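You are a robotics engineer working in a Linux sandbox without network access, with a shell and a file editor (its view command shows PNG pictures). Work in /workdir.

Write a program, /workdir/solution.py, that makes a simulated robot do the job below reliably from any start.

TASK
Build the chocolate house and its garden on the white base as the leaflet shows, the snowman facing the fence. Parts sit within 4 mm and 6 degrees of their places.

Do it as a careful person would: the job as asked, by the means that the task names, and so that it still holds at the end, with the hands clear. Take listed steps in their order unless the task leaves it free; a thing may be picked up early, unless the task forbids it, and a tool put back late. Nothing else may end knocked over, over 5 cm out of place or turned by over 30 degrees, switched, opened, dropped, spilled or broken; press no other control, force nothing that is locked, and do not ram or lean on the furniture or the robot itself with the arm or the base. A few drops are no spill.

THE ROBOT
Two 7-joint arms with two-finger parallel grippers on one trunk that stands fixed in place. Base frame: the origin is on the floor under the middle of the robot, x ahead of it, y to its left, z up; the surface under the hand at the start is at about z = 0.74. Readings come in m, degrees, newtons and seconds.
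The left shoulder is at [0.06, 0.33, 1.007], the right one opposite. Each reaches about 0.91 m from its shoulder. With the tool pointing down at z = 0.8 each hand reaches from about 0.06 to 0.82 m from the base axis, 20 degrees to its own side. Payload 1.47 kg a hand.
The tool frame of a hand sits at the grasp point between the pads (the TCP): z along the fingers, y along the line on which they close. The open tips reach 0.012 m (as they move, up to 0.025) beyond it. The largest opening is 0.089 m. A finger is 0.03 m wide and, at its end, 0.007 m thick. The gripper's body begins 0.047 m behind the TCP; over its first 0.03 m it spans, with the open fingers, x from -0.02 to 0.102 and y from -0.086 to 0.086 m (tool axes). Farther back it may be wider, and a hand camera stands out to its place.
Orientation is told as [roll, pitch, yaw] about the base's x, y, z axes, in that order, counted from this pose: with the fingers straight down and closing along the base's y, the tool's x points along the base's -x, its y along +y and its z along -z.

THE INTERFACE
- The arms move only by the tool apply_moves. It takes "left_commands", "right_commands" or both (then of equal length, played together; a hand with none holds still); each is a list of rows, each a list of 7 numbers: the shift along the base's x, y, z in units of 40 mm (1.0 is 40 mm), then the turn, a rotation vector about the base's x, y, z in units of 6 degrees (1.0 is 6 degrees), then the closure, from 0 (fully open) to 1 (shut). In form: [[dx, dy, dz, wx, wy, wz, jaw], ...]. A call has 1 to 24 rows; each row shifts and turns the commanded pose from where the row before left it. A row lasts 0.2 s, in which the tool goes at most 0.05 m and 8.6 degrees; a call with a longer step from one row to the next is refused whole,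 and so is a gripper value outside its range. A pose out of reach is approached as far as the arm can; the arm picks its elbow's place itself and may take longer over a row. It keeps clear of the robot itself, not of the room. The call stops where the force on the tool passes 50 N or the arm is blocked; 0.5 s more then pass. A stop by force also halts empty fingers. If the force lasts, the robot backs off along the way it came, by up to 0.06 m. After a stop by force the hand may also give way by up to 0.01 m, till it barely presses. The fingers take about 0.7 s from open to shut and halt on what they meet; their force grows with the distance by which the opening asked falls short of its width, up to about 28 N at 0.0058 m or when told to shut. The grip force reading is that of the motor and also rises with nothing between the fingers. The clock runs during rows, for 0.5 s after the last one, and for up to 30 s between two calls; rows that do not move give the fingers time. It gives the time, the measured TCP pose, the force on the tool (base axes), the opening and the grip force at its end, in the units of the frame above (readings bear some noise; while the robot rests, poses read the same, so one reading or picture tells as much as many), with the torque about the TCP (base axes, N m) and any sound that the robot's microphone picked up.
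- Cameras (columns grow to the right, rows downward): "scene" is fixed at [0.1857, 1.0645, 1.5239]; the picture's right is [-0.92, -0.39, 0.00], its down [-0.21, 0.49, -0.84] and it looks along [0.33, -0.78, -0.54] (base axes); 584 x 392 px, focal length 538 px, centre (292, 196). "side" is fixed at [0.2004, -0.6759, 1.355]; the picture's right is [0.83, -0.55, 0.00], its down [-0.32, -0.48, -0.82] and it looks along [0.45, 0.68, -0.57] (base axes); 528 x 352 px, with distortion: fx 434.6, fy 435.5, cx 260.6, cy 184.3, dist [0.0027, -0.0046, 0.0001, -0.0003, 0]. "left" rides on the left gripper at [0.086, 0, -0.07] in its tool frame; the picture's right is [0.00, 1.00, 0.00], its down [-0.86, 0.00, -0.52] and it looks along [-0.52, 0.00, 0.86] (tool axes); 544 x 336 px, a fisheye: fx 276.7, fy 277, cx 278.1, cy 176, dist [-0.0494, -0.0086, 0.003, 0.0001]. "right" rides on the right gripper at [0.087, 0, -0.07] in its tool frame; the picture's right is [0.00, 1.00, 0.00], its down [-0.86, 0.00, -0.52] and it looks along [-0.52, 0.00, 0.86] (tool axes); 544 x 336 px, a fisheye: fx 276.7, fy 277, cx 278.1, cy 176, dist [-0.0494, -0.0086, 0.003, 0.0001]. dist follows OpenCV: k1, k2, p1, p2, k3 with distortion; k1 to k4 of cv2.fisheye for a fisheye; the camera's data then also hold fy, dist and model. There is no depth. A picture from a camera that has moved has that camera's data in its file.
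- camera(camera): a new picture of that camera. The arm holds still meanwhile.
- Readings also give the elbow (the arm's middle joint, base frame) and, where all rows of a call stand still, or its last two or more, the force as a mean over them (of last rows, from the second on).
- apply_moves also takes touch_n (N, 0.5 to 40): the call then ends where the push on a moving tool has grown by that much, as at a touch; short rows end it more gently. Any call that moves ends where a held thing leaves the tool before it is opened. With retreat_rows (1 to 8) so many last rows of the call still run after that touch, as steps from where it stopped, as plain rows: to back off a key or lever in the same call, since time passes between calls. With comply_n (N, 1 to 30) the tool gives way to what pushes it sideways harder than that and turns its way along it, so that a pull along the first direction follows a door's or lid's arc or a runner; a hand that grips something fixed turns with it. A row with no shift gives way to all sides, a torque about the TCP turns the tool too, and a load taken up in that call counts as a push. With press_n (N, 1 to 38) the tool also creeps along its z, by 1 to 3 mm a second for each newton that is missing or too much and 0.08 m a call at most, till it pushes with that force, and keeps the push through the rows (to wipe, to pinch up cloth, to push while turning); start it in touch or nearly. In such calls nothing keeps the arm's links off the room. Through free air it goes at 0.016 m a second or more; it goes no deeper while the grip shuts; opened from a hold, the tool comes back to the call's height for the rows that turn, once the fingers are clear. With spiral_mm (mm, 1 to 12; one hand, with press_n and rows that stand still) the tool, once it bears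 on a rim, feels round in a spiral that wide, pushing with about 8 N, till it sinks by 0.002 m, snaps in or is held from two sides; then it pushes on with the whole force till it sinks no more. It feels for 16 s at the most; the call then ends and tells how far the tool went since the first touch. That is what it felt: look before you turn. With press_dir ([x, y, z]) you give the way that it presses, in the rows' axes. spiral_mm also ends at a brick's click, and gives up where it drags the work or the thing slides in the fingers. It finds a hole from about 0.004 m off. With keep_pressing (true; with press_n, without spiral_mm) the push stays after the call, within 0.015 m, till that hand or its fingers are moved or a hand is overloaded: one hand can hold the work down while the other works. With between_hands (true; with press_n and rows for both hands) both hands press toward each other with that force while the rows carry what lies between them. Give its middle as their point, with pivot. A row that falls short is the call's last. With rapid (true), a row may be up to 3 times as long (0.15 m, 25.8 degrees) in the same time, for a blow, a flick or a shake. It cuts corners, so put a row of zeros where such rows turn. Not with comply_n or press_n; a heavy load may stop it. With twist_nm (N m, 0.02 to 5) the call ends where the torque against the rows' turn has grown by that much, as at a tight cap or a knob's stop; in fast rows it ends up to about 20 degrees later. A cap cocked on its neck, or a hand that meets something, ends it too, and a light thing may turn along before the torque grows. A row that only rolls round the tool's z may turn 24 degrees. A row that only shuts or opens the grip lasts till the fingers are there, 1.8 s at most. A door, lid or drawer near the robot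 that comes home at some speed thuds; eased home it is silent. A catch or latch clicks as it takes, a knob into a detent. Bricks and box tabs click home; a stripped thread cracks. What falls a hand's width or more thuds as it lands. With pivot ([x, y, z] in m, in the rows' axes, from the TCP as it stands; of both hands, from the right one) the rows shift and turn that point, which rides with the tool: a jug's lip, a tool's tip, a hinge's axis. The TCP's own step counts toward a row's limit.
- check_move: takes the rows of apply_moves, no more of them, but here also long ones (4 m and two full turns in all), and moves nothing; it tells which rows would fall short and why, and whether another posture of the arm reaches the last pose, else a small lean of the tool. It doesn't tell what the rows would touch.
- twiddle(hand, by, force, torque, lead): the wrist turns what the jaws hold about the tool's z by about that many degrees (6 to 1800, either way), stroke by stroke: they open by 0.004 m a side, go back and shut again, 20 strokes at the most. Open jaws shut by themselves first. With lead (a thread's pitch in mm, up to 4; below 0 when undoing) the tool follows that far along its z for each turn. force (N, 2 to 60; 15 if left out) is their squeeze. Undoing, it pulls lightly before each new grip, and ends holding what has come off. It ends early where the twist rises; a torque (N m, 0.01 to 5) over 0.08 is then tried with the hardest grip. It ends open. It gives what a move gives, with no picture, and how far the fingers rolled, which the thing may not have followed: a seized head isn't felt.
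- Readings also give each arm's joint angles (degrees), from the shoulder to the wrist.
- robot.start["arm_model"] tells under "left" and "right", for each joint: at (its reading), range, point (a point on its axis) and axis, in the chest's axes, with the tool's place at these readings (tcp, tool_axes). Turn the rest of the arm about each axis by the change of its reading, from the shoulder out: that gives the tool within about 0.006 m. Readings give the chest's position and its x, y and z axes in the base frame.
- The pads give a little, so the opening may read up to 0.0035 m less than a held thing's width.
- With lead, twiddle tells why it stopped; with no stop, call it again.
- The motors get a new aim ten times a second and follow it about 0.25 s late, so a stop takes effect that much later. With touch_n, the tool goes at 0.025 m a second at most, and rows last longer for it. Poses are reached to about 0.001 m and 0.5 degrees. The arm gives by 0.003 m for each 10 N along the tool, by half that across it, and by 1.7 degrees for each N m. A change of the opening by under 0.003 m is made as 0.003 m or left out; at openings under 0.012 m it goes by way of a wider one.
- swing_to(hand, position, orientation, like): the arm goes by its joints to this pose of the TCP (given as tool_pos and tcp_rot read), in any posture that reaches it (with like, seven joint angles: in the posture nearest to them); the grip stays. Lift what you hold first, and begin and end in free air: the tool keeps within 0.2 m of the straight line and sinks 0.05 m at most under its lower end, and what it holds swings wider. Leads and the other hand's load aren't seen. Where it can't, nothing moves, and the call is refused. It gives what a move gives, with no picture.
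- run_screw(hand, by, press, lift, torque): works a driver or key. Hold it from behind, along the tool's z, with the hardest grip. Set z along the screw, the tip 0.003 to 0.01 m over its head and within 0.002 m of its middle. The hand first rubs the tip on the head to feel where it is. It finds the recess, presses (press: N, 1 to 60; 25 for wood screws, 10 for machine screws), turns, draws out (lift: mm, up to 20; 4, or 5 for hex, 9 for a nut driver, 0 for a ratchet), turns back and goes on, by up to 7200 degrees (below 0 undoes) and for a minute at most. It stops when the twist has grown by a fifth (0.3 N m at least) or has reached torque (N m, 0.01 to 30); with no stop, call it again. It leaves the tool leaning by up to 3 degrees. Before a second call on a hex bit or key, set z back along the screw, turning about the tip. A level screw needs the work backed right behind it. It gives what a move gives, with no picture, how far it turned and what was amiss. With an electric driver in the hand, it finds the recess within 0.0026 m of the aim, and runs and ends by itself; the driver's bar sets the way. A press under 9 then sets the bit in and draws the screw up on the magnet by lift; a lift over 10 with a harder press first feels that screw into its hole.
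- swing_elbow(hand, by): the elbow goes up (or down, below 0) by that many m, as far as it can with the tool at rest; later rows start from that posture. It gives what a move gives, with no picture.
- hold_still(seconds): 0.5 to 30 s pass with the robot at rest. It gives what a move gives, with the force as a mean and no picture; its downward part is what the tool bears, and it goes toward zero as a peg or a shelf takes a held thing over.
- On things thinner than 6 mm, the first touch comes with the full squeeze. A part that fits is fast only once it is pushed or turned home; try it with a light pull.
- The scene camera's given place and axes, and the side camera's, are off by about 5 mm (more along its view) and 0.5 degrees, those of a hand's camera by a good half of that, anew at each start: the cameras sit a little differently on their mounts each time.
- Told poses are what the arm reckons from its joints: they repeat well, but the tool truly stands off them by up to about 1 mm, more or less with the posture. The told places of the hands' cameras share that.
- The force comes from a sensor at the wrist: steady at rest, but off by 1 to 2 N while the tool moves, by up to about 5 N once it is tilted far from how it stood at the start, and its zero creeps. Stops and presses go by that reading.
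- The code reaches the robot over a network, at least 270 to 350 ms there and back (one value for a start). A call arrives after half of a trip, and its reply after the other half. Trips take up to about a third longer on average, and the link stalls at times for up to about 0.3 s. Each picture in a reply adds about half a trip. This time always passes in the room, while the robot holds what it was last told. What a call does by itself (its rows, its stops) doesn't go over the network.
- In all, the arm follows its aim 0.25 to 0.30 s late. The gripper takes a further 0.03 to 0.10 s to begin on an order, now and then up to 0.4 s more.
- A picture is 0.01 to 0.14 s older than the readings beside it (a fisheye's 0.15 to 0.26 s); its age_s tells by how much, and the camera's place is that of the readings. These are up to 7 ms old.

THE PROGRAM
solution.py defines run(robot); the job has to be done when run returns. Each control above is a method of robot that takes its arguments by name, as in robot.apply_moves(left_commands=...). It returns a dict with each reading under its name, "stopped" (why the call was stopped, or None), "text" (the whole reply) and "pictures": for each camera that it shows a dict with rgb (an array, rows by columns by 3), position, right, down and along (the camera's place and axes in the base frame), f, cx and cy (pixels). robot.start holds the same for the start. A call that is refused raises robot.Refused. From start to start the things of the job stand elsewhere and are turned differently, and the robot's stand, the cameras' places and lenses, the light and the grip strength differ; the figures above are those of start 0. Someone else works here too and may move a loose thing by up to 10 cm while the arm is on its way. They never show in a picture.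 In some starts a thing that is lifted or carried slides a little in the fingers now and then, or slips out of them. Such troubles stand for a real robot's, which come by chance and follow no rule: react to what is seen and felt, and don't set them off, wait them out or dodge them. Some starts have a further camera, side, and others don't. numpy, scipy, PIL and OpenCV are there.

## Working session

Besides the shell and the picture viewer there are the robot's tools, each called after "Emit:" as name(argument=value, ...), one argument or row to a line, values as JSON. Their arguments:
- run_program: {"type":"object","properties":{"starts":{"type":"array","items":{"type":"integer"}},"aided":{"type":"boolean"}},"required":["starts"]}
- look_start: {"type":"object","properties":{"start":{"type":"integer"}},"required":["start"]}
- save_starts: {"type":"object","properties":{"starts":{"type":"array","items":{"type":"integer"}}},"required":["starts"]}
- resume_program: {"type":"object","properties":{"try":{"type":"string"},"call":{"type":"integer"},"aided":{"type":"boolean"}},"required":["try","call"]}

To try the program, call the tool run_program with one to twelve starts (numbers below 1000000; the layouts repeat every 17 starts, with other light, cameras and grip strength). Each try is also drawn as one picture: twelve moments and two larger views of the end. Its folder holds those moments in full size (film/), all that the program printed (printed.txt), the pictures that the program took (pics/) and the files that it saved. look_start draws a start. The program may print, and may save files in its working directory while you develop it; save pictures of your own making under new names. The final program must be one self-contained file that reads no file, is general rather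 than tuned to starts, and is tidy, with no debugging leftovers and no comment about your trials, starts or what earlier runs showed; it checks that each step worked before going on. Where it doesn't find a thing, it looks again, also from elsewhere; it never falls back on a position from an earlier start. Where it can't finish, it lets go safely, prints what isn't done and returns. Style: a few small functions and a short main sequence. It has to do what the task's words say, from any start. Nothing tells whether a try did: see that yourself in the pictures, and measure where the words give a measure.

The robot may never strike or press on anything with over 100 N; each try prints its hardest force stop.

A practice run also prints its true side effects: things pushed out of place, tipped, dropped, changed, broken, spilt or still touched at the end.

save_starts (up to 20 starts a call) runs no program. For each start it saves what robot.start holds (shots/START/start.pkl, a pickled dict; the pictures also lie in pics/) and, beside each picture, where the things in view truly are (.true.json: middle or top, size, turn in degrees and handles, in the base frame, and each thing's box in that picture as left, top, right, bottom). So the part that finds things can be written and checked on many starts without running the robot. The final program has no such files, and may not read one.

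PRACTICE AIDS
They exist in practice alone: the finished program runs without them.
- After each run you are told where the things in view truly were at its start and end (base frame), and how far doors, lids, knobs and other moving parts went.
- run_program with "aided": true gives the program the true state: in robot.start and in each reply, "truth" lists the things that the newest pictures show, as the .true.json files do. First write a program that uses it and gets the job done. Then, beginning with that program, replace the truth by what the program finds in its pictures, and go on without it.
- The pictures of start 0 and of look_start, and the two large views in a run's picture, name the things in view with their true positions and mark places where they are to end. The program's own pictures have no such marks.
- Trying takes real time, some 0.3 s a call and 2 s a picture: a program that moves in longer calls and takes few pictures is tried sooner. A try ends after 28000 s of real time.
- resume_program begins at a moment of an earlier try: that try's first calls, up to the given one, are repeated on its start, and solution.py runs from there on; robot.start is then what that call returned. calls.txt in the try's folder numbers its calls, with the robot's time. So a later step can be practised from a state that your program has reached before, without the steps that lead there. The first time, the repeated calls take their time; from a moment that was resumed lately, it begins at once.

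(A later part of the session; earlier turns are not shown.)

Emit:
run_program(
  starts=[49,50,51,52,53,54,55,56,57,58,59,60],
)

```text
start 49: the program ran to its end; ended at 1223 s after 562 calls; force stops 0; side effects: none; picture: runs/031_start49/film.png
truly, at the start (base frame, m): snow base middle [0.421, 0.147, 0.748], turned -169.0 degrees; gable wall middle [0.611, 0.377, 0.796], turned -96.0 degrees; gable wall middle [0.569, 0.381, 0.796], turned -96.0 degrees; side wall middle [0.528, 0.386, 0.776], turned -96.0 degrees; side wall middle [0.486, 0.39, 0.776], turned -96.0 degrees; door slab middle [0.444, 0.394, 0.774], turned -96.0 degrees; fir tree middle [0.699, -0.106, 0.79], turned -74.0 degrees; fir tree middle [0.724, -0.197, 0.79], turned -74.0 degrees; fence panel middle [0.656, -0.118, 0.766], turned -74.0 degrees; fence panel middle [0.682, -0.209, 0.766], turned -74.0 degrees; roof slab middle [0.7, 0.04, 0.755], turned -171.0 degrees; candy stick middle [0.6, -0.108, 0.776], turned -74.0 degrees; roof slab middle [0.652, 0.204, 0.755], turned -146.0 degrees; candy stick middle [0.612, -0.153, 0.776], turned -74.0 degrees; wafer roll middle [0.563, -0.194, 0.762], turned 16.0 degrees; snowman body middle [0.347, -0.188, 0.759], turned -71.0 degrees
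truly, at the end (base frame, m): snow base middle [0.421, 0.147, 0.748], turned -169.0 degrees; gable wall middle [0.434, 0.08, 0.796], turned 10.0 degrees; gable wall middle [0.416, 0.171, 0.796], turned 11.0 degrees; side wall middle [0.379, 0.117, 0.776], turned 101.0 degrees; side wall middle [0.471, 0.134, 0.776], turned 101.0 degrees; door slab middle [0.415, 0.181, 0.774], turned 11.0 degrees; fir tree middle [0.529, 0.121, 0.79], turned -169.0 degrees; fir tree middle [0.33, 0.085, 0.79], turned -169.0 degrees; fence panel middle [0.329, 0.205, 0.766], turned 11.0 degrees; fence panel middle [0.486, 0.235, 0.766], turned 10.0 degrees; roof slab middle [0.46, 0.133, 0.835], turned 11.0 degrees; candy stick middle [0.433, 0.224, 0.776], turned -110.0 degrees; roof slab middle [0.39, 0.118, 0.835], turned -169.0 degrees; candy stick middle [0.382, 0.215, 0.776], turned -94.0 degrees; wafer roll middle [0.421, 0.146, 0.854], turned 11.0 degrees; snowman body middle [0.321, 0.154, 0.766], turned -155.0 degrees
ableL1 ableL1 wallL1 wallL1 doorL1 roofL1 roofL1 aferR1 treeR1 treeR1 bodyR1 headR1 tickL1 tickR1 enceR2 enceR1 o
calls 562 pics 141 sim 1223 real 2173 cpu 81

start 50: the program ran to its end; ended at 1254 s after 593 calls; force stops 0; side effects: none; picture: runs/031_start50/film.png
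truly, at the start (base frame, m): snow base middle [0.446, 0.053, 0.748], turned -177.0 degrees; gable wall middle [0.592, 0.3, 0.796], turned -98.0 degrees; gable wall middle [0.55, 0.305, 0.796], turned -98.0 degrees; side wall middle [0.508, 0.311, 0.776], turned -98.0 degrees; side wall middle [0.467, 0.317, 0.776], turned -98.0 degrees; door slab middle [0.425, 0.323, 0.774], turned -98.0 degrees; fir tree middle [0.678, -0.207, 0.79], turned -94.0 degrees; fir tree middle [0.672, -0.3, 0.79], turned -94.0 degrees; fence panel middle [0.634, -0.204, 0.766], turned -94.0 degrees; fence panel middle [0.628, -0.298, 0.766], turned -94.0 degrees; roof slab middle [0.673, -0.015, 0.755], turned -156.0 degrees; candy stick middle [0.584, -0.175, 0.776], turned -94.0 degrees; roof slab middle [0.689, 0.196, 0.755], turned -166.0 degrees; candy stick middle [0.581, -0.221, 0.776], turned -94.0 degrees; wafer roll middle [0.521, -0.244, 0.762], turned -4.0 degrees; snowman body middle [0.34, -0.112, 0.759], turned 43.0 degrees
truly, at the end (base frame, m): snow base middle [0.447, 0.053, 0.748], turned -177.0 degrees; gable wall middle [0.445, 0.078, 0.796], turned -177.0 degrees; gable wall middle [0.45, -0.015, 0.796], turned 4.0 degrees; side wall middle [0.402, 0.029, 0.776], turned -87.0 degrees; side wall middle [0.494, 0.034, 0.776], turned -87.0 degrees; door slab middle [0.445, 0.088, 0.774], turned 4.0 degrees; fir tree middle [0.348, 0.003, 0.79], turned 3.0 degrees; fir tree middle [0.55, 0.014, 0.79], turned 3.0 degrees; fence panel middle [0.362, 0.123, 0.766], turned -177.0 degrees; fence panel middle [0.522, 0.132, 0.766], turned 3.0 degrees; roof slab middle [0.484, 0.034, 0.835], turned 3.0 degrees; candy stick middle [0.468, 0.128, 0.776], turned -131.0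 degrees; roof slab middle [0.411, 0.03, 0.835], turned -177.0 degrees; candy stick middle [0.416, 0.126, 0.776], turned -101.0 degrees; wafer roll middle [0.448, 0.031, 0.854], turned 3.0 degrees; snowman body middle [0.348, 0.073, 0.766], turned 64.0 degrees
ableL1 ableL1 wallL1 wallL1 doorL1 roofL1 roofL1 aferR1 treeR1 treeR4 bodyL1 headL1 tickR1 tickR1 enceR3 enceR1 o
calls 593 pics 149 sim 1254 real 2294 cpu 89

start 51: the program ran to its end; ended at 1603 s after 730 calls; force stops 0; side effects: none; picture: runs/031_start51/film.png
truly, at the start (base frame, m): snow base middle [0.586, 0.114, 0.748], turned -95.0 degrees; gable wall middle [0.588, 0.344, 0.796], turned -91.0 degrees; gable wall middle [0.546, 0.345, 0.796], turned -91.0 degrees; side wall middle [0.504, 0.345, 0.776], turned -91.0 degrees; side wall middle [0.462, 0.346, 0.776], turned -91.0 degrees; door slab middle [0.42, 0.346, 0.774], turned -91.0 degrees; fir tree middle [0.686, -0.099, 0.79], turned -90.0 degrees; fir tree middle [0.687, -0.193, 0.79], turned -90.0 degrees; fence panel middle [0.642, -0.1, 0.766], turned -90.0 degrees; fence panel middle [0.643, -0.194, 0.766], turned -90.0 degrees; roof slab middle [0.767, -0.052, 0.755], turned 180.0 degrees; candy stick middle [0.59, -0.075, 0.776], turned -90.0 degrees; roof slab middle [0.763, 0.105, 0.755], turned -161.0 degrees; candy stick middle [0.59, -0.121, 0.776], turned -90.0 degrees; wafer roll middle [0.532, -0.147, 0.762], turned 0.0 degrees; snowman body middle [0.758, -0.299, 0.759], turned 118.0 degrees
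truly, at the end (base frame, m): snow base middle [0.558, 0.101, 0.748], turned -95.0 degrees; gable wall middle [0.626, 0.094, 0.796], turned 85.0 degrees; gable wall middle [0.534, 0.103, 0.796], turned -95.0 degrees; side wall middle [0.585, 0.145, 0.776], turned -5.0 degrees; side wall middle [0.576, 0.052, 0.776], turned 175.0 degrees; door slab middle [0.524, 0.104, 0.774], turned 84.0 degrees; fir tree middle [0.594, -0.004, 0.79], turned -95.0 degrees; fir tree middle [0.613, 0.197, 0.79], turned -95.0 degrees; fence panel middle [0.477, 0.028, 0.766], turned -95.0 degrees; fence panel middle [0.492, 0.188, 0.766], turned 85.0 degrees; roof slab middle [0.576, 0.063, 0.835], turned -95.0 degrees; candy stick middle [0.488, 0.134, 0.776], turned -50.0 degrees; roof slab middle [0.583, 0.134, 0.835], turned 85.0 degrees; candy stick middle [0.483, 0.082, 0.776], turned -20.0 degrees; wafer roll middle [0.58, 0.098, 0.854], turned 85.0 degrees; snowman body middle [0.524, 0.007, 0.766], turned -146.0 degrees
<62 calibrate: base lost> <320 line: gable lost> o o ableL1 o ableL1 wallL1 wallL4 doorL1 roofR1 roofL1 aferL1 treeR4 treeR3 bodyR1 headR1 tickR1 tickR1 enceR1 enceR1 o
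calls 730 pics 184 sim 1603 real 2809 cpu 132

start 52: the program ran to its end; ended at 1339 s after 605 calls; force stops 0; side effects: none; picture: runs/031_start52/film.png
truly, at the start (base frame, m): snow base middle [0.431, 0.086, 0.748], turned -7.0 degrees; gable wall middle [0.632, 0.312, 0.796], turned -116.0 degrees; gable wall middle [0.594, 0.331, 0.796], turned -116.0 degrees; side wall middle [0.557, 0.349, 0.776], turned -116.0 degrees; side wall middle [0.519, 0.368, 0.776], turned -116.0 degrees; door slab middle [0.481, 0.386, 0.774], turned -116.0 degrees; fir tree middle [0.645, -0.156, 0.79], turned -91.0 degrees; fir tree middle [0.643, -0.25, 0.79], turned -91.0 degrees; fence panel middle [0.601, -0.155, 0.766], turned -91.0 degrees; fence panel middle [0.599, -0.249, 0.766], turned -91.0 degrees; roof slab middle [0.717, -0.01, 0.755], turned 179.0 degrees; candy stick middle [0.549, -0.13, 0.776], turned -91.0 degrees; roof slab middle [0.655, 0.135, 0.755], turned 165.0 degrees; candy stick middle [0.548, -0.176, 0.776], turned -91.0 degrees; wafer roll middle [0.49, -0.201, 0.762], turned -1.0 degrees; snowman body middle [0.401, -0.113, 0.759], turned 115.0 degrees
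truly, at the end (base frame, m): snow base middle [0.431, 0.086, 0.748], turned -7.0 degrees; gable wall middle [0.439, 0.155, 0.796], turned 173.0 degrees; gable wall middle [0.428, 0.062, 0.796], turned -7.0 degrees; side wall middle [0.387, 0.114, 0.776], turned 83.0 degrees; side wall middle [0.48, 0.102, 0.776], turned -97.0 degrees; door slab middle [0.427, 0.052, 0.774], turned 173.0 degrees; fir tree middle [0.336, 0.144, 0.79], turned 173.0 degrees; fir tree middle [0.536, 0.118, 0.79], turned -7.0 degrees; fence panel middle [0.501, 0.003, 0.766], turned -7.0 degrees; fence panel middle [0.342, 0.023, 0.766], turned 173.0 degrees; roof slab middle [0.469, 0.104, 0.835], turned -7.0 degrees; candy stick middle [0.396, 0.016, 0.776], turned 68.0 degrees; roof slab middle [0.398, 0.113, 0.835], turned 173.0 degrees; candy stick middle [0.447, 0.01, 0.776], turned 68.0 degrees; wafer roll middle [0.433, 0.108, 0.854], turned -7.0 degrees; snowman body middle [0.524, 0.049, 0.766], turned 58.0 degrees
ableL3 ableL1 wallL1 wallL1 doorL1 ^roofL1 roofL1 roofL1 aferR1 treeR1 treeR1 bodyL1 headR1 tickL1 tickR1 enceR1 enceR1 o
calls 605 pics 150 sim 1339 real 2477 cpu 95

start 53: the program ran to its end; ended at 1488 s after 618 calls; force stops 0; side effects: none; picture: runs/031_start53/film.png
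truly, at the start (base frame, m): snow base middle [0.561, 0.106, 0.748], turned -90.0 degrees; gable wall middle [0.565, 0.372, 0.796], turned -100.0 degrees; gable wall middle [0.524, 0.379, 0.796], turned -100.0 degrees; side wall middle [0.482, 0.387, 0.776], turned -100.0 degrees; side wall middle [0.441, 0.394, 0.776], turned -100.0 degrees; door slab middle [0.4, 0.401, 0.774], turned -100.0 degrees; fir tree middle [0.567, -0.099, 0.79], turned -91.0 degrees; fir tree middle [0.564, -0.193, 0.79], turned -91.0 degrees; fence panel middle [0.523, -0.098, 0.766], turned -91.0 degrees; fence panel middle [0.52, -0.192, 0.766], turned -91.0 degrees; roof slab middle [0.716, 0.026, 0.755], turned 179.0 degrees; candy stick middle [0.471, -0.072, 0.776], turned -91.0 degrees; roof slab middle [0.361, 0.14, 0.755], turned -3.0 degrees; candy stick middle [0.47, -0.118, 0.776], turned -91.0 degrees; wafer roll middle [0.411, -0.142, 0.762], turned -1.0 degrees; snowman body middle [0.686, -0.138, 0.759], turned -59.0 degrees
truly, at the end (base frame, m): snow base middle [0.561, 0.106, 0.748], turned -90.0 degrees; gable wall middle [0.63, 0.105, 0.796], turned 90.0 degrees; gable wall middle [0.537, 0.105, 0.796], turned -90.0 degrees; side wall middle [0.583, 0.152, 0.776], turned 180.0 degrees; side wall middle [0.583, 0.059, 0.776], turned 180.0 degrees; door slab middle [0.527, 0.106, 0.774], turned 90.0 degrees; fir tree middle [0.567, -0.099, 0.79], turned -91.0 degrees; fir tree middle [0.564, -0.193, 0.79], turned -91.0 degrees; fence panel middle [0.523, -0.098, 0.766], turned -91.0 degrees; fence panel middle [0.52, -0.192, 0.766], turned -91.0 degrees; roof slab middle [0.583, 0.141, 0.835], turned 90.0 degrees; candy stick middle [0.471, -0.072, 0.776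], turned -91.0 degrees; roof slab middle [0.361, 0.14, 0.755], turned -3.0 degrees; candy stick middle [0.47, -0.118, 0.776], turned -91.0 degrees; wafer roll middle [0.411, -0.142, 0.762], turned -1.0 degrees; snowman body middle [0.686, -0.138, 0.759], turned -59.0 degrees
Stopped: the roof is nowhere to be seen.
Not in place: roof, wafer, tree, tree, snowman's body, snowman's head, candy stick, candy stick, fence, fence
o ableL1 ableL1 wallL3 wallL1 doorL1 roofL1 <952 approach: roof lost> o o o <1483 find: roof is nowhere to be seen>
calls 618 pics 211 sim 1488 real 2587 cpu 206

start 54: the program ran to its end; ended at 1606 s after 723 calls; force stops 0; side effects: none; picture: runs/031_start54/film.png
truly, at the start (base frame, m): snow base middle [0.443, 0.152, 0.748], turned -7.0 degrees; gable wall middle [0.752, 0.353, 0.796], turned -90.0 degrees; gable wall middle [0.71, 0.353, 0.796], turned -90.0 degrees; side wall middle [0.668, 0.353, 0.776], turned -90.0 degrees; side wall middle [0.626, 0.354, 0.776], turned -90.0 degrees; door slab middle [0.584, 0.354, 0.774], turned -90.0 degrees; fir tree middle [0.645, -0.113, 0.79], turned -107.0 degrees; fir tree middle [0.617, -0.203, 0.79], turned -107.0 degrees; fence panel middle [0.603, -0.1, 0.766], turned -107.0 degrees; fence panel middle [0.575, -0.19, 0.766], turned -107.0 degrees; roof slab middle [0.744, 0.041, 0.755], turned 178.0 degrees; candy stick middle [0.561, -0.061, 0.776], turned -107.0 degrees; roof slab middle [0.71, 0.197, 0.755], turned -167.0 degrees; candy stick middle [0.547, -0.105, 0.776], turned -107.0 degrees; wafer roll middle [0.483, -0.112, 0.762], turned -17.0 degrees; snowman body middle [0.492, -0.29, 0.759], turned -4.0 degrees
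truly, at the end (base frame, m): snow base middle [0.443, 0.151, 0.748], turned -8.0 degrees; gable wall middle [0.44, 0.127, 0.796], turned 172.0 degrees; gable wall middle [0.452, 0.219, 0.796], turned 172.0 degrees; side wall middle [0.493, 0.167, 0.776], turned 82.0 degrees; side wall middle [0.4, 0.179, 0.776], turned -97.0 degrees; door slab middle [0.439, 0.117, 0.774], turned 173.0 degrees; fir tree middle [0.549, 0.182, 0.79], turned 173.0 degrees; fir tree middle [0.349, 0.209, 0.79], turned 173.0 degrees; fence panel middle [0.513, 0.067, 0.766], turned -7.0 degrees; fence panel middle [0.354, 0.089, 0.766], turned 173.0 degrees; roof slab middle [0.482, 0.17, 0.835], turned -8.0 degrees; candy stick middle [0.408, 0.081, 0.776], turned 38.0 degrees; roof slab middle [0.41, 0.177, 0.835], turned 172.0 degrees; candy stick middle [0.459, 0.075, 0.776], turned 67.0 degrees; wafer roll middle [0.446, 0.173, 0.854], turned 172.0 degrees; snowman body middle [0.536, 0.114, 0.766], turned -29.0 degrees
ableL1 ableL4 wallL1 wallL1 doorL1 ^roofL1 roofR1 roofL1 aferL1 treeR1 treeR1 <926 approach: snowman's body lost> o o ^bodyR1 <1111 line: snowman's body lost> o bodyL1 o headR1 tickL1 tickR1 enceR1 enceR1 o
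calls 723 pics 175 sim 1606 real 2701 cpu 124

start 55: the program ran to its end; ended at 1353 s after 630 calls; force stops 0; side effects: none; picture: runs/031_start55/film.png
truly, at the start (base frame, m): snow base middle [0.541, 0.009, 0.748], turned 154.0 degrees; gable wall middle [0.763, 0.268, 0.796], turned -83.0 degrees; gable wall middle [0.721, 0.263, 0.796], turned -83.0 degrees; side wall middle [0.68, 0.258, 0.776], turned -83.0 degrees; side wall middle [0.638, 0.253, 0.776], turned -83.0 degrees; door slab middle [0.596, 0.249, 0.774], turned -83.0 degrees; fir tree middle [0.615, -0.211, 0.79], turned -89.0 degrees; fir tree middle [0.616, -0.305, 0.79], turned -89.0 degrees; fence panel middle [0.571, -0.212, 0.766], turned -89.0 degrees; fence panel middle [0.572, -0.306, 0.766], turned -89.0 degrees; roof slab middle [0.767, -0.054, 0.755], turned -174.0 degrees; candy stick middle [0.519, -0.188, 0.776], turned -89.0 degrees; roof slab middle [0.759, 0.094, 0.755], turned -176.0 degrees; candy stick middle [0.519, -0.234, 0.776], turned -89.0 degrees; wafer roll middle [0.461, -0.261, 0.762], turned 1.0 degrees; snowman body middle [0.662, -0.442, 0.759], turned 44.0 degrees
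truly, at the end (base frame, m): snow base middle [0.541, 0.009, 0.748], turned 154.0 degrees; gable wall middle [0.552, 0.031, 0.796], turned 154.0 degrees; gable wall middle [0.511, -0.052, 0.796], turned -26.0 degrees; side wall middle [0.489, 0.01, 0.776], turned -116.0 degrees; side wall middle [0.573, -0.031, 0.776], turned -116.0 degrees; door slab middle [0.556, 0.04, 0.774], turned -26.0 degrees; fir tree middle [0.43, 0.014, 0.79], turned 154.0 degrees; fir tree middle [0.611, -0.075, 0.79], turned -26.0 degrees; fence panel middle [0.645, 0.041, 0.766], turned -26.0 degrees; fence panel middle [0.501, 0.111, 0.766], turned 154.0 degrees; roof slab middle [0.563, -0.027, 0.835], turned -26.0 degrees; candy stick middle [0.597, 0.064, 0.776], turned 153.0 degrees; roof slab middle [0.499, 0.006, 0.835], turned 154.0 degrees; candy stick middle [0.549, 0.088, 0.776], turned 109.0 degrees; wafer roll middle [0.531, -0.01, 0.854], turned 154.0 degrees; snowman body middle [0.464, 0.075, 0.766], turned -123.0 degrees
ableL1 ableL3 wallL1 wallL1 doorL1 ^roofR1 roofL1 roofL1 aferR1 treeR1 treeR4 bodyR1 headR1 tickL1 tickR1 enceR1 enceR1 o
calls 627 pics 157 sim 1353 real 2487 cpu 97

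start 56: the program ran to its end; ended at 1425 s after 679 calls; force stops 0; side effects: none; picture: runs/031_start56/film.png
truly, at the start (base frame, m): snow base middle [0.4, 0.122, 0.748], turned 4.0 degrees; gable wall middle [0.677, 0.394, 0.796], turned -80.0 degrees; gable wall middle [0.636, 0.386, 0.796], turned -80.0 degrees; side wall middle [0.594, 0.379, 0.776], turned -80.0 degrees; side wall middle [0.553, 0.372, 0.776], turned -80.0 degrees; door slab middle [0.512, 0.364, 0.774], turned -80.0 degrees; fir tree middle [0.649, -0.118, 0.79], turned -90.0 degrees; fir tree middle [0.649, -0.212, 0.79], turned -90.0 degrees; fence panel middle [0.605, -0.118, 0.766], turned -90.0 degrees; fence panel middle [0.605, -0.212, 0.766], turned -90.0 degrees; roof slab middle [0.66, 0.015, 0.755], turned -173.0 degrees; candy stick middle [0.553, -0.093, 0.776], turned -90.0 degrees; roof slab middle [0.696, 0.207, 0.755], turned -170.0 degrees; candy stick middle [0.553, -0.139, 0.776], turned -90.0 degrees; wafer roll middle [0.495, -0.165, 0.762], turned 0.0 degrees; snowman body middle [0.387, -0.048, 0.759], turned 117.0 degrees
truly, at the end (base frame, m): snow base middle [0.401, 0.123, 0.748], turned 4.0 degrees; gable wall middle [0.402, 0.098, 0.796], turned 4.0 degrees; gable wall middle [0.396, 0.19, 0.796], turned -176.0 degrees; side wall middle [0.446, 0.147, 0.776], turned 94.0 degrees; side wall middle [0.353, 0.141, 0.776], turned 94.0 degrees; door slab middle [0.404, 0.088, 0.774], turned -176.0 degrees; fir tree middle [0.297, 0.161, 0.79], turned 4.0 degrees; fir tree middle [0.498, 0.174, 0.79], turned 4.0 degrees; fence panel middle [0.326, 0.043, 0.766], turned -176.0 degrees; fence panel middle [0.486, 0.054,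 0.766], turned 4.0 degrees; roof slab middle [0.363, 0.141, 0.835], turned -176.0 degrees; candy stick middle [0.381, 0.047, 0.776], turned 49.0 degrees; roof slab middle [0.435, 0.145, 0.835], turned 4.0 degrees; candy stick middle [0.433, 0.051, 0.776], turned 79.0 degrees; wafer roll middle [0.399, 0.143, 0.854], turned 4.0 degrees; snowman body middle [0.499, 0.104, 0.766], turned 83.0 degrees
ableL1 ableL1 wallL4 wallL4 doorL1 <586 line: roof lost> o roofR1 o roofL1 aferL1 treeR4 treeR1 bodyL1 headR1 tickR4 tickR1 enceR1 enceR1 o
calls 679 pics 170 sim 1425 real 2562 cpu 104

start 57: the program ran to its end; ended at 1384 s after 679 calls; force stops 0; side effects: none; picture: runs/031_start57/film.png
truly, at the start (base frame, m): snow base middle [0.496, -0.001, 0.748], turned 28.0 degrees; gable wall middle [0.576, 0.283, 0.796], turned -84.0 degrees; gable wall middle [0.535, 0.279, 0.796], turned -84.0 degrees; side wall middle [0.493, 0.275, 0.776], turned -84.0 degrees; side wall middle [0.451, 0.27, 0.776], turned -84.0 degrees; door slab middle [0.409, 0.266, 0.774], turned -84.0 degrees; fir tree middle [0.639, -0.224, 0.79], turned -91.0 degrees; fir tree middle [0.637, -0.318, 0.79], turned -91.0 degrees; fence panel middle [0.595, -0.223, 0.766], turned -91.0 degrees; fence panel middle [0.593, -0.317, 0.766], turned -91.0 degrees; roof slab middle [0.73, -0.072, 0.755], turned -179.0 degrees; candy stick middle [0.544, -0.197, 0.776], turned -91.0 degrees; roof slab middle [0.721, 0.08, 0.755], turned -172.0 degrees; candy stick middle [0.543, -0.243, 0.776], turned -91.0 degrees; wafer roll middle [0.484, -0.268, 0.762], turned -1.0 degrees; snowman body middle [0.581, -0.423, 0.759], turned -38.0 degrees
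truly, at the end (base frame, m): snow base middle [0.496, -0.001, 0.748], turned 28.0 degrees; gable wall middle [0.464, 0.059, 0.796], turned -152.0 degrees; gable wall middle [0.508, -0.023, 0.796], turned 28.0 degrees; side wall middle [0.445, -0.004, 0.776], turned 118.0 degrees; side wall middle [0.527, 0.04, 0.776], turned -62.0 degrees; door slab middle [0.512, -0.032, 0.774], turned -152.0 degrees; fir tree middle [0.386, -0.008, 0.79], turned 28.0 degrees; fir tree middle [0.564, 0.086, 0.79], turned 28.0 degrees; fence panel middle [0.601, -0.029, 0.766], turned 28.0 degrees; fence panel middle [0.46, -0.103, 0.766], turned 28.0 degrees; roof slab middle [0.518, 0.035, 0.835], turned 28.0 degrees; candy stick middle [0.508, -0.078, 0.776], turned -62.0 degrees; roof slab middle [0.454, 0.002, 0.835], turned -152.0 degrees; candy stick middle [0.554, -0.054, 0.776], turned -32.0 degrees; wafer roll middle [0.486, 0.018, 0.854], turned 28.0 degrees; snowman body middle [0.593, 0.023, 0.766], turned 83.0 degrees
ableL1 ableL1 wallL3 wallL1 doorL1 <509 approach: roof lost> o o roofL1 o ^roofR1 roofL1 aferR1 treeR3 treeR1 bodyR1 headR1 tickR3 tickR1 enceR1 enceR1 o
calls 679 pics 169 sim 1384 real 2508 cpu 112

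start 58: the program ran to its end; ended at 1353 s after 644 calls; force stops 0; side effects: none; picture: runs/031_start58/film.png
truly, at the start (base frame, m): snow base middle [0.455, 0.027, 0.748], turned 12.0 degrees; gable wall middle [0.529, 0.34, 0.796], turned -53.0 degrees; gable wall middle [0.495, 0.315, 0.796], turned -53.0 degrees; side wall middle [0.462, 0.29, 0.776], turned -53.0 degrees; side wall middle [0.428, 0.264, 0.776], turned -53.0 degrees; door slab middle [0.395, 0.239, 0.774], turned -53.0 degrees; fir tree middle [0.649, -0.168, 0.79], turned -90.0 degrees; fir tree middle [0.649, -0.262, 0.79], turned -90.0 degrees; fence panel middle [0.605, -0.168, 0.766], turned -90.0 degrees; fence panel middle [0.605, -0.262, 0.766], turned -90.0 degrees; roof slab middle [0.714, -0.005, 0.755], turned 176.0 degrees; candy stick middle [0.553, -0.143, 0.776], turned -90.0 degrees; roof slab middle [0.697, 0.173, 0.755], turned -163.0 degrees; candy stick middle [0.553, -0.189, 0.776], turned -90.0 degrees; wafer roll middle [0.495, -0.215, 0.762], turned 0.0 degrees; snowman body middle [0.41, -0.141, 0.759], turned -56.0 degrees
truly, at the end (base frame, m): snow base middle [0.455, 0.027, 0.748], turned 12.0 degrees; gable wall middle [0.441, 0.094, 0.796], turned 12.0 degrees; gable wall middle [0.461, 0.003, 0.796], turned 12.0 degrees; side wall middle [0.406, 0.039, 0.776], turned -78.0 degrees; side wall middle [0.496, 0.059, 0.776], turned -78.0 degrees; door slab middle [0.463, -0.007, 0.774], turned -168.0 degrees; fir tree middle [0.347, 0.05, 0.79], turned -168.0 degrees; fir tree middle [0.544, 0.093, 0.79], turned 12.0 degrees; fence panel middle [0.549, -0.028, 0.766], turned 13.0 degrees; fence panel middle [0.393,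 -0.063, 0.766], turned -167.0 degrees; roof slab middle [0.486, 0.056, 0.835], turned 12.0 degrees; candy stick middle [0.446, -0.05, 0.776], turned 57.0 degrees; roof slab middle [0.415, 0.042, 0.835], turned -168.0 degrees; candy stick middle [0.496, -0.039, 0.776], turned 87.0 degrees; wafer roll middle [0.451, 0.049, 0.854], turned -168.0 degrees; snowman body middle [0.556, 0.024, 0.766], turned -88.0 degrees
ableL4 ableL1 wallL1 wallL1 doorL1 roofL1 roofL1 aferR1 treeR4 treeR1 <883 line: snowman's body lost> o bodyL1 o headR1 tickR1 tickR1 enceR1 enceR1 o
calls 644 pics 158 sim 1353 real 2442 cpu 103

start 59: the program ran to its end; ended at 1294 s after 613 calls; force stops 0; side effects: none; picture: runs/031_start59/film.png
truly, at the start (base frame, m): snow base middle [0.498, 0.077, 0.748], turned 6.0 degrees; gable wall middle [0.575, 0.283, 0.796], turned -100.0 degrees; gable wall middle [0.534, 0.29, 0.796], turned -100.0 degrees; side wall middle [0.492, 0.297, 0.776], turned -100.0 degrees; side wall middle [0.451, 0.304, 0.776], turned -100.0 degrees; door slab middle [0.41, 0.311, 0.774], turned -100.0 degrees; fir tree middle [0.705, -0.156, 0.79], turned -92.0 degrees; fir tree middle [0.703, -0.25, 0.79], turned -92.0 degrees; fence panel middle [0.661, -0.155, 0.766], turned -92.0 degrees; fence panel middle [0.659, -0.249, 0.766], turned -92.0 degrees; roof slab middle [0.717, -0.017, 0.755], turned -180.0 degrees; candy stick middle [0.61, -0.128, 0.776], turned -92.0 degrees; roof slab middle [0.717, 0.136, 0.755], turned 177.0 degrees; candy stick middle [0.609, -0.174, 0.776], turned -92.0 degrees; wafer roll middle [0.55, -0.199, 0.762], turned -2.0 degrees; snowman body middle [0.561, -0.353, 0.759], turned 1.0 degrees
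truly, at the end (base frame, m): snow base middle [0.499, 0.077, 0.748], turned 6.0 degrees; gable wall middle [0.502, 0.052, 0.796], turned 6.0 degrees; gable wall middle [0.491, 0.145, 0.796], turned 6.0 degrees; side wall middle [0.45, 0.093, 0.776], turned 96.0 degrees; side wall middle [0.542, 0.104, 0.776], turned 96.0 degrees; door slab middle [0.503, 0.042, 0.774], turned -173.0 degrees; fir tree middle [0.393, 0.11, 0.79], turned 6.0 degrees; fir tree middle [0.594, 0.133, 0.79], turned -174.0 degrees; fence panel middle [0.586, 0.012, 0.766], turned 6.0 degrees; fence panel middle [0.427, -0.006, 0.766], turned -173.0 degrees; roof slab middle [0.461, 0.095, 0.835], turned -174.0 degrees; candy stick middle [0.481, 0.0, 0.776], turned 51.0 degrees; roof slab middle [0.532, 0.102, 0.835], turned 6.0 degrees; candy stick middle [0.533, 0.006, 0.776], turned 103.0 degrees; wafer roll middle [0.497, 0.096, 0.854], turned -174.0 degrees; snowman body middle [0.598, 0.063, 0.766], turned -138.0 degrees
ableL1 ableL1 wallL1 wallL3 doorL3 roofL1 roofR1 aferR1 aferL1 treeR1 treeR1 bodyR1 headR1 tickR1 tickR1 enceR1 enceR1 o
calls 613 pics 154 sim 1294 real 2357 cpu 93

start 60: the program ran to its end; ended at 1259 s after 602 calls; force stops 0; side effects: none; picture: runs/031_start60/film.png
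truly, at the start (base frame, m): snow base middle [0.445, -0.016, 0.748], turned -161.0 degrees; gable wall middle [0.643, 0.276, 0.796], turned -88.0 degrees; gable wall middle [0.601, 0.275, 0.796], turned -88.0 degrees; side wall middle [0.559, 0.274, 0.776], turned -88.0 degrees; side wall middle [0.517, 0.272, 0.776], turned -88.0 degrees; door slab middle [0.475, 0.271, 0.774], turned -88.0 degrees; fir tree middle [0.649, -0.218, 0.79], turned -90.0 degrees; fir tree middle [0.649, -0.312, 0.79], turned -90.0 degrees; fence panel middle [0.605, -0.218, 0.766], turned -90.0 degrees; fence panel middle [0.605, -0.312, 0.766], turned -90.0 degrees; roof slab middle [0.683, -0.055, 0.755], turned -158.0 degrees; candy stick middle [0.553, -0.193, 0.776], turned -90.0 degrees; roof slab middle [0.694, 0.098, 0.755], turned 171.0 degrees; candy stick middle [0.553, -0.239, 0.776], turned -90.0 degrees; wafer roll middle [0.495, -0.265, 0.762], turned 0.0 degrees; snowman body middle [0.538, -0.439, 0.759], turned -147.0 degrees
truly, at the end (base frame, m): snow base middle [0.444, -0.015, 0.748], turned -162.0 degrees; gable wall middle [0.437, 0.008, 0.796], turned 18.0 degrees; gable wall middle [0.466, -0.08, 0.796], turned 18.0 degrees; side wall middle [0.495, -0.021, 0.776], turned -72.0 degrees; side wall middle [0.407, -0.051, 0.776], turned -72.0 degrees; door slab middle [0.434, 0.018, 0.774], turned 19.0 degrees; fir tree middle [0.363, -0.089, 0.79], turned 18.0 degrees; fir tree middle [0.555, -0.026, 0.79], turned 18.0 degrees; fence panel middle [0.346, 0.031, 0.766], turned -162.0 degrees; fence panel middle [0.498, 0.081, 0.766], turned 18.0 degrees; roof slab middle [0.486, -0.025, 0.835], turned 18.0 degrees; candy stick middle [0.446, 0.064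, 0.776], turned -117.0 degrees; roof slab middle [0.417, -0.046, 0.835], turned -162.0 degrees; candy stick middle [0.397, 0.048, 0.776], turned -72.0 degrees; wafer roll middle [0.452, -0.037, 0.854], turned -162.0 degrees; snowman body middle [0.345, -0.021, 0.766], turned -68.0 degrees
ableL1 ableL1 wallL1 wallL4 doorL1 roofL1 roofR1 aferR1 treeR3 treeR1 bodyR1 headR1 tickR1 tickR1 enceR1 enceR3 o
calls 602 pics 152 sim 1258 real 2294 cpu 92
```

```bash
cd /workdir; cat dev/lg; grep -nE "found|find |TROUBLE|look round|plan|BUILD" runs/031_start53/log.txt | head -70; cat dev/tools.py; cat dev/seq.py
```

```text
#!/bin/bash
# lg run from to [fits]
f=/workdir/runs/$1/log.txt
awk -v a=$2 -v b=$3 '$1>=a && $1<=b' $f | { if [ -z "$4" ]; then grep -v "fit#"; else cat; fi; } | sed -e 's/  */ /g' -e 's/\[ /[/g' -e 's/ \]/]/g' -e 's/the commanded pose.*//' -e 's/stopped in //' | cut -c1-${W:-150}
1:0 find base views [0, 1]
8:0 found base [565.36 106.4  756.     0.     0.   -89.84] upright 1.0s truth None
35:174 find rack views [2, 3, 4, 5, 6, 7, 8, 9, 10, 11, 12, 13, 14, 15, 16, 17, 18, 19, 20, 21]
42:174 found rack [482.79 388.87 755.61  -0.    -0.   -99.78] upright 6.3s truth None
43:174 find tray views [2, 3, 4, 5, 6, 7, 8, 9, 10, 11, 12, 13, 14, 15, 16, 17, 18, 19, 20, 21]
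46:174 found tray [ 487.96 -144.01  755.61   -0.     -0.    -91.41] upright 8.1s truth None
47:174 find roof views [2, 3, 4, 5, 6, 7, 8, 9, 10, 11, 12, 13, 14, 15, 16, 17, 18, 19, 20, 21]
50:174 found roof [715.28  26.61 739.61   0.     0.   179.29] upright 6.0s truth None
51:174 find roof views [2, 3, 4, 5, 6, 7, 8, 9, 10, 11, 12, 13, 14, 15, 16, 17, 18, 19, 20, 21]
56:174 look round [ 528.85 -580.57  755.11]
71:537 found roof [ 526.86 -579.59  739.61    0.      0.    177.41] upright 37.1s truth None
72:537 find snowman's body views [2, 3, 4, 5, 6, 7, 8, 9, 10, 11, 12, 13, 14, 15, 16, 17, 18, 19, 20, 21]
75:537 found snowman's body [ 686.28 -138.31  739.61   -0.     -0.   -157.02] upright 3.8s truth None
76:537 find snowman's head views [2, 3, 4, 5, 6, 7, 8, 9, 10, 11, 12, 13, 14, 15, 16, 17, 18, 19, 20, 21]
79:537 found snowman's head [417.34   9.44 739.61   0.     0.   -33.04] upright 4.4s truth None
80:537 BUILD gable after call 228
81:537 plan gable left cost 0.32 hold 0 final  0.1s
95:579 plan gable left cost 0.16 hold 0 final held 0.2s
111:610 BUILD gable after call 257
112:610 plan gable left cost 0.15 hold 0 final  0.2s
126:643 plan gable left cost 0.16 hold 0 final held 0.1s
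142:670 BUILD side wall after call 286
143:670 plan side wall left cost 0.16 hold 0 final  0.1s
157:702 plan side wall left cost 0.10 hold 0 final held 0.2s
195:754 BUILD side wall after call 327
196:754 plan side wall left cost 0.22 hold 0 final  0.1s
210:787 plan side wall left cost 0.10 hold 0 final held 0.1s
226:814 BUILD door after call 355
227:814 plan door left cost 1.64 hold 0 final  0.1s
241:846 plan door left cost 1.63 hold 0 final held 0.1s
257:874 BUILD roof after call 383
258:874 plan roof left cost 1.10 hold 9 final  0.1s
271:911 plan roof left cost 0.73 hold 9 final held 0.2s
291:939 BUILD roof after call 412
292:939 plan roof right cost 0.42 hold 7 final  0.1s
295:952 TROUBLE in approach the roof is not where it was
296:952 look round [ 526.86 -579.59  755.11]
297:982 find roof views [132, 133, 134]
521:1210 look round [ 554.33 -635.88  756.11]
627:1374 look round [ 526.71 -516.98  808.86]
647:1484 TROUBLE in find the roof is nowhere to be seen
import sys; sys.path.insert(0,'/workdir/dev')
from core import *
import pickle, glob, json, time
np.set_printoptions(precision=2, suppress=True, linewidth=170)
def load(run,n): return pickle.load(open(glob.glob(f'/workdir/runs/{run}*/{n}.pkl')[0],'rb'))
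MOUNT0=shift(86.4,0,-70.1)@turn('y',-31.1)@turn('z',90)
CORR0={'left':twist([0.67,1.7,1.47,-.05,.04,-.01]),'right':twist([2.8,4.4,-5.1,-.16,-.28,-.22])}
def toolof(r,side):
    T=shift(*1000*np.array(r[side+'_tool_pos'])); T[:3,:3]=Rotation.from_euler('xyz',r[side+'_tcp_rot'],degrees=True).as_matrix(); return T@DOWN
def oldview(run,n):
    d=load(run,n); cam=told_camera(d['pic']); tool=cam@inv(MOUNT0)
    if run=='003': side='left' if n[0] in 'bk' else 'right'; d['reply'][side+'_gripper_width']=.089
    else: side=min(('left','right'),key=lambda s:norm(toolof(d['reply'],s)[:3,3]-tool[:3,3]))
    v=View(d['pic'],cam@CORR0[side],Thing('hand',hand_shape(round(d['reply'][side+'_gripper_width']*1000)),tool)); v.d=d; v.side=side
    return v
def draw(v,things,others=(),scale=3,crop=None,pad=12,label=''):
    im=cv2.resize(np.clip(v.rgb[:,:,::-1],0,255).astype(np.uint8),None,fx=scale,fy=scale,interpolation=cv2.INTER_CUBIC); al=[]
    for t in things:
        p,n=v.outline(t,list(others)); uv=(v.pixels(p)+.5)*scale-.5; al.append(uv)
        for u in uv: cv2.circle(im,(int(round(u[0])),int(round(u[1]))),1,(255,255,0),-1)
    if crop:
        al=np.concatenate(al)
        c=(al.min(0)+al.max(0))/2 if len(al) else np.array([272,168])*scale
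        im=cv2.getRectSubPix(im,crop,(float(round(c[0])),float(round(c[1]))))
    im=np.ascontiguousarray(im[::-1,::-1]); cv2.putText(im,label,(3,16),0,.55,(0,255,255),2)
    return im
def mont(ims,cols,out='m1'):
    ims=list(ims)
    while len(ims)%cols: ims.append(ims[0]*0)
    cv2.imwrite(f'/workdir/v/{out}.png',np.vstack([np.hstack(ims[i:i+cols]) for i in range(0,len(ims),cols)]))
import core
class Rec:
    def __init__(s,run):
        s.dir=sorted(glob.glob(f'/workdir/runs/{run}*'),key=len)[0]; d=pickle.load(open(s.dir+'/rec.pkl','rb')); s.V,s.F=d['views'],d['fits']; s.d=d
    def view(s,i):
        r=s.V[i]; v=View(dict(r['pic'],rgb=cv2.imdecode(r['png'],1)),r['camera'],Thing('hand',hand_shape(round(r['width'])),r['tool'])); v.r=r; return v
    def things(s,l): return [Thing(n,getattr(core,k),p) for n,k,p in l if k and p is not None]
    def fit(s,i,when='after'):
        f=s.F[i]; return s.things(f[when]),[s.view(k) for k in f['views']],s.things(f['others']),f['spans'],f['frame']
    def draw(s,i,scale=2,crop=None,when='after',k=-1):
        t,v,o,_,_=s.fit(i,when); return draw(v[k],t,o+t,scale,crop,label=f'#{i} {s.F[i]["share"]:.2f}')
import resource
def rss(): return resource.getrusage(resource.RUSAGE_SELF).ru_maxrss//1024
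class _R0:
    def __init__(s,k=0): s.start=pickle.load(open(f'/workdir/shots/{k}/start.pkl','rb'))
def scene_of(st,k=0):
    sc=Scene(_R0(k)); G=vars(core); sc.table=st['table']; sc.things=[]
    for a,(m,t,o) in zip(sc.arms,st['mounts']): a.mount,a.told_mount,a.opening=m,t,o
    for n,k,sh,loc,c,up,seat in st['things']:
        t=Part(G[k],loc) if k else Thing(n,G[sh],loc); t.upright=up; sc.things.append(t)
        if seat is not None: t.seat=t.kind.seats[seat]
    for t,row in zip(sc.things,st['things']): t.carrier=None if row[4] is None else sc.things[row[4]]
    for t,o in zip(sc.things,st.get('origins',[])):
        if o: t.origin=(None if o[0] is None else sc.things[o[0]],)+o[1:]
    sc.base=sc.things[0]; return sc
from tools import *
import sys
R=Rec(sys.argv[1]); t0,t1=map(float,sys.argv[2:4]); name=sys.argv[4]; ims=[]
best={}
for i,f in enumerate(R.F):
    if f.get('views') and f['after'] and name in f['after'][0][0] and t0<=R.V[max(f['views'])]['t']<=t1:
        k=max(f['views'])
        if k not in best or f['share']>=R.F[best[k]]['share']-.02: best[k]=i
for v,i in best.items():
    im=R.draw(i,1,(272,220),k=0); cv2.putText(im,'t%d up%.2f'%(R.V[v]['t'],R.F[i]['after'][0][2][2,2]),(3,210),0,.5,(0,255,255),1); ims.append(im)
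print(len(ims)); mont(ims[:25],5)
```

View /workdir/runs/031_start53/film.png

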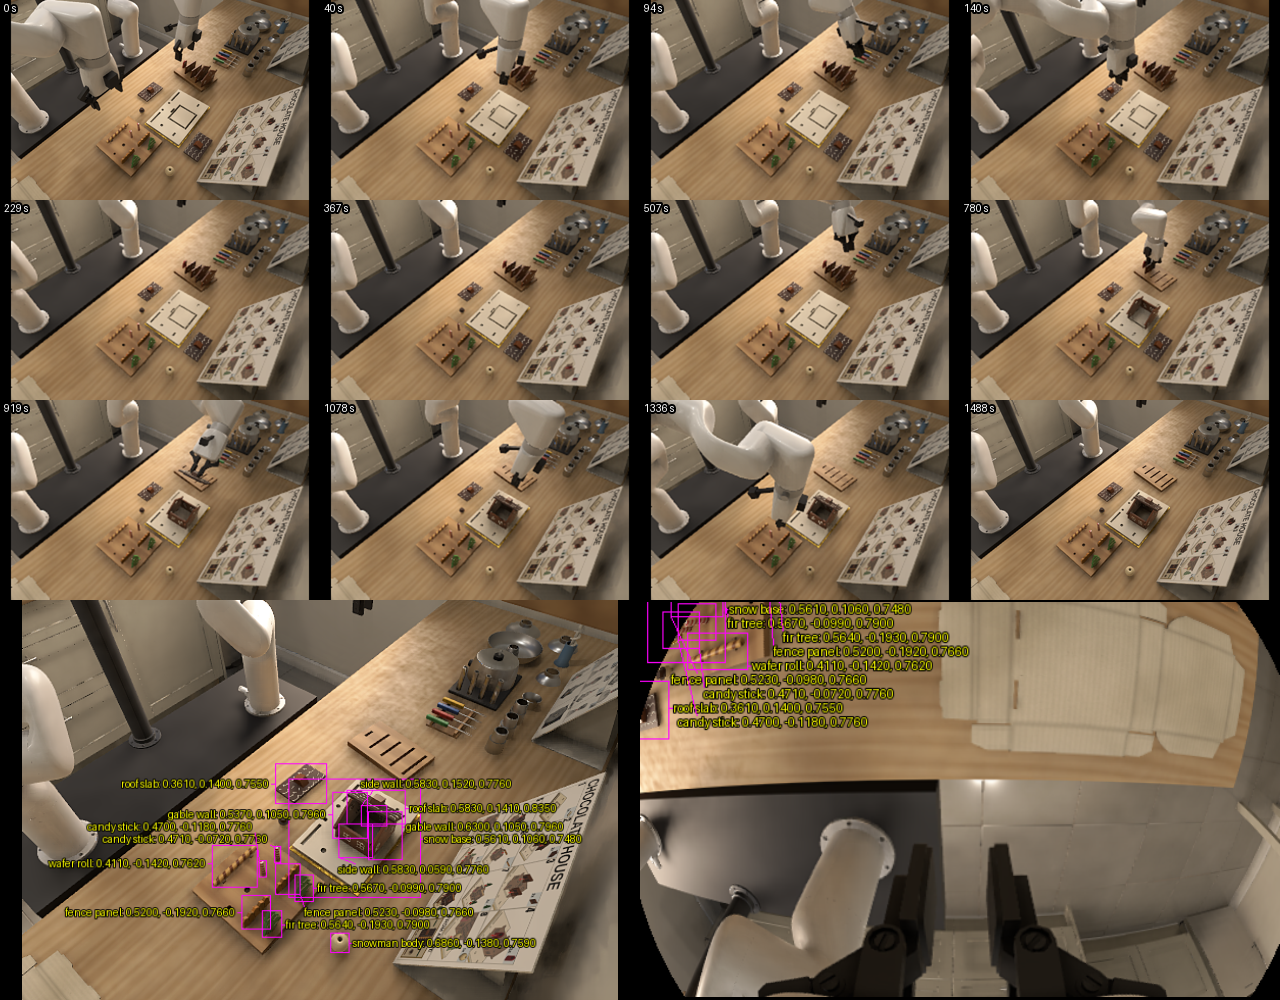

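```bash
cd /workdir; sed -n 47,72p runs/031_start53/log.txt | cut -c1-170; cat dev/t_find.py | head -50; cat dev/py
```

```text
174 find roof views [2, 3, 4, 5, 6, 7, 8, 9, 10, 11, 12, 13, 14, 15, 16, 17, 18, 19, 20, 21]
174    fit#39 roof 1 v [12, 4, 14] share 0.87 [-0.86 -0.25 -0.    0.    0.    0.8 ]
174    fit#40 roof 1 v [12, 4, 14] share 0.87 [-0.48 -0.97  0.    0.    0.   -0.82]
174 found roof [715.28  26.61 739.61   0.     0.   179.29] upright 6.0s truth None
174 find roof views [2, 3, 4, 5, 6, 7, 8, 9, 10, 11, 12, 13, 14, 15, 16, 17, 18, 19, 20, 21]
174    fit#42 roof 1 v [19, 17, 18] share 0.45 [-7.67  1.44  0.    0.    0.   -7.59]
174    fit#43 roof 1 v [19, 17, 18] share 0.46 [ 8.54 -0.17  0.    0.    0.   -4.63]
174    fit#44 roof 1 v [14, 6, 16] share 0.65 [ 2.92 -0.25  0.    0.    0.   -0.69]
174    fit#45 roof 1 v [19, 17, 18] share 0.38 [-3.72  0.89 -0.    0.    0.   -1.97]
174 look round [ 528.85 -580.57  755.11]
232    fit#46 roof 1 v [23, 24, 22] share 0.48 [ 4.78 11.27  0.    0.    0.   -3.58]
232    fit#47 roof 1 v [23, 24, 22] share 0.47 [ -4.12 -12.13   0.     0.     0.    -5.21]
288    fit#48 roof 1 v [32, 30, 31] share 0.43 [ 8.96 -1.81  0.    0.    0.   -8.54]
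288    fit#49 roof 1 v [32, 30, 31] share 0.41 [10.42 -1.32 -0.    0.    0.   -6.86]
336    fit#50 roof 1 v [42, 40, 41] share 0.47 [10.37 -0.73 -0.    0.    0.   -6.83]
336    fit#51 roof 1 v [42, 40, 41] share 0.47 [11.37 -1.16  0.    0.    0.   -8.3 ]
386    fit#52 roof 1 v [52, 50, 51] share 0.43 [13.47 -1.81  0.    0.    0.   -6.13]
386    fit#53 roof 1 v [52, 50, 51] share 0.43 [13.23 -1.71  0.    0.    0.   -6.19]
436    fit#54 roof 1 v [62, 60, 61] share 0.42 [12.58 -0.23  0.    0.    0.   -6.23]
436    fit#55 roof 1 v [62, 60, 61] share 0.41 [12.3  -0.02  0.    0.    0.   -6.28]
488    fit#56 roof 1 v [72, 70, 71] share 0.42 [12.09 -1.64  0.    0.    0.   -6.36]
488    fit#57 roof 1 v [72, 70, 71] share 0.43 [11.74 -1.4  -0.    0.    0.   -6.15]
537    fit#58 roof 1 v [80, 82, 81] share 0.46 [ 5.27 -1.91  0.    0.    0.   -2.85]
537    fit#59 roof 1 v [80, 82, 81] share 0.45 [10.71 -0.92  0.    0.    0.   -5.37]
537 found roof [ 526.86 -579.59  739.61    0.      0.    177.41] upright 37.1s truth None
537 find snowman's body views [2, 3, 4, 5, 6, 7, 8, 9, 10, 11, 12, 13, 14, 15, 16, 17, 18, 19, 20, 21]
from tools import *
def rec(thing,traced,views,known,table,verbose):
    spin=thing.shape not in (BODY,HEAD); out=[]; t0=time.time(); L=likely_poses(thing,traced,views,known,table); t1=time.time()-t0
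    for pose,score in L:
        if score<.5*L[0][1]: continue
        for fl in ([0,180] if spin else [0]):
            c=thing.shape.middle; thing.pose=pose@shift(*c)@turn('z',fl)@shift(*-c); others=known+traced
            best=sorted(views,key=lambda view:-len(view.outline(traced[-1],others)[0])/norm(view.camera[:3,3]-pose[:3,3])**2)[:3]
            sh=fit(thing,best,others,(12,12,0,0,0,7*spin),traced); out.append((score*sh**2,score,sh,thing.pose))
    out.sort(key=lambda o:-o[0]); thing.pose=out[0][3]
    print('  %-8s %.1fs/%.1fs'%(thing.name[-8:],t1,time.time()-t0),' | '.join('%.2f %.2f %s'%(o[1],o[2],untwist(o[3])[[0,1,5]].round().astype(int)) for o in out[:3]))
for s in map(int,sys.argv[1:]):
    R=Rec(f'013_start{s}'); print(s); views=[R.view(i) for i in range(2,18)]
    k=[i for i,f in enumerate(R.F) if f['after'][0][0]=="snowman's head"][0]; t,v,o,_,_=R.fit(k); table=t[0].pose[2,3]
    base=Thing('base',BASE,shift(0,0,756)); rec(base,[base],[R.view(0),R.view(1)],[],740,1)
    known=[x for x in o if x.name=='base']
    for n,sh,load in (('rack',RACK,ON_RACK),('tray',TRAY,ON_TRAY)):
        b=Thing(n,sh,shift(0,0,table+16)); l=[Part(kk,shift(x,y,-10),b) for kk,x,y in load]; rec(b,l,views,known,table,1); known+=[b]+l
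    for kind in (ROOFS,ROOFS,BODIES,HEADS):
        p=Part(kind,shift(0,0,table)); rec(p,[p],views,known,table,1); known.append(p)
#!/bin/bash
PYTHONPATH=$PYTHONPATH:/workdir/dev exec python3 "$@"
```

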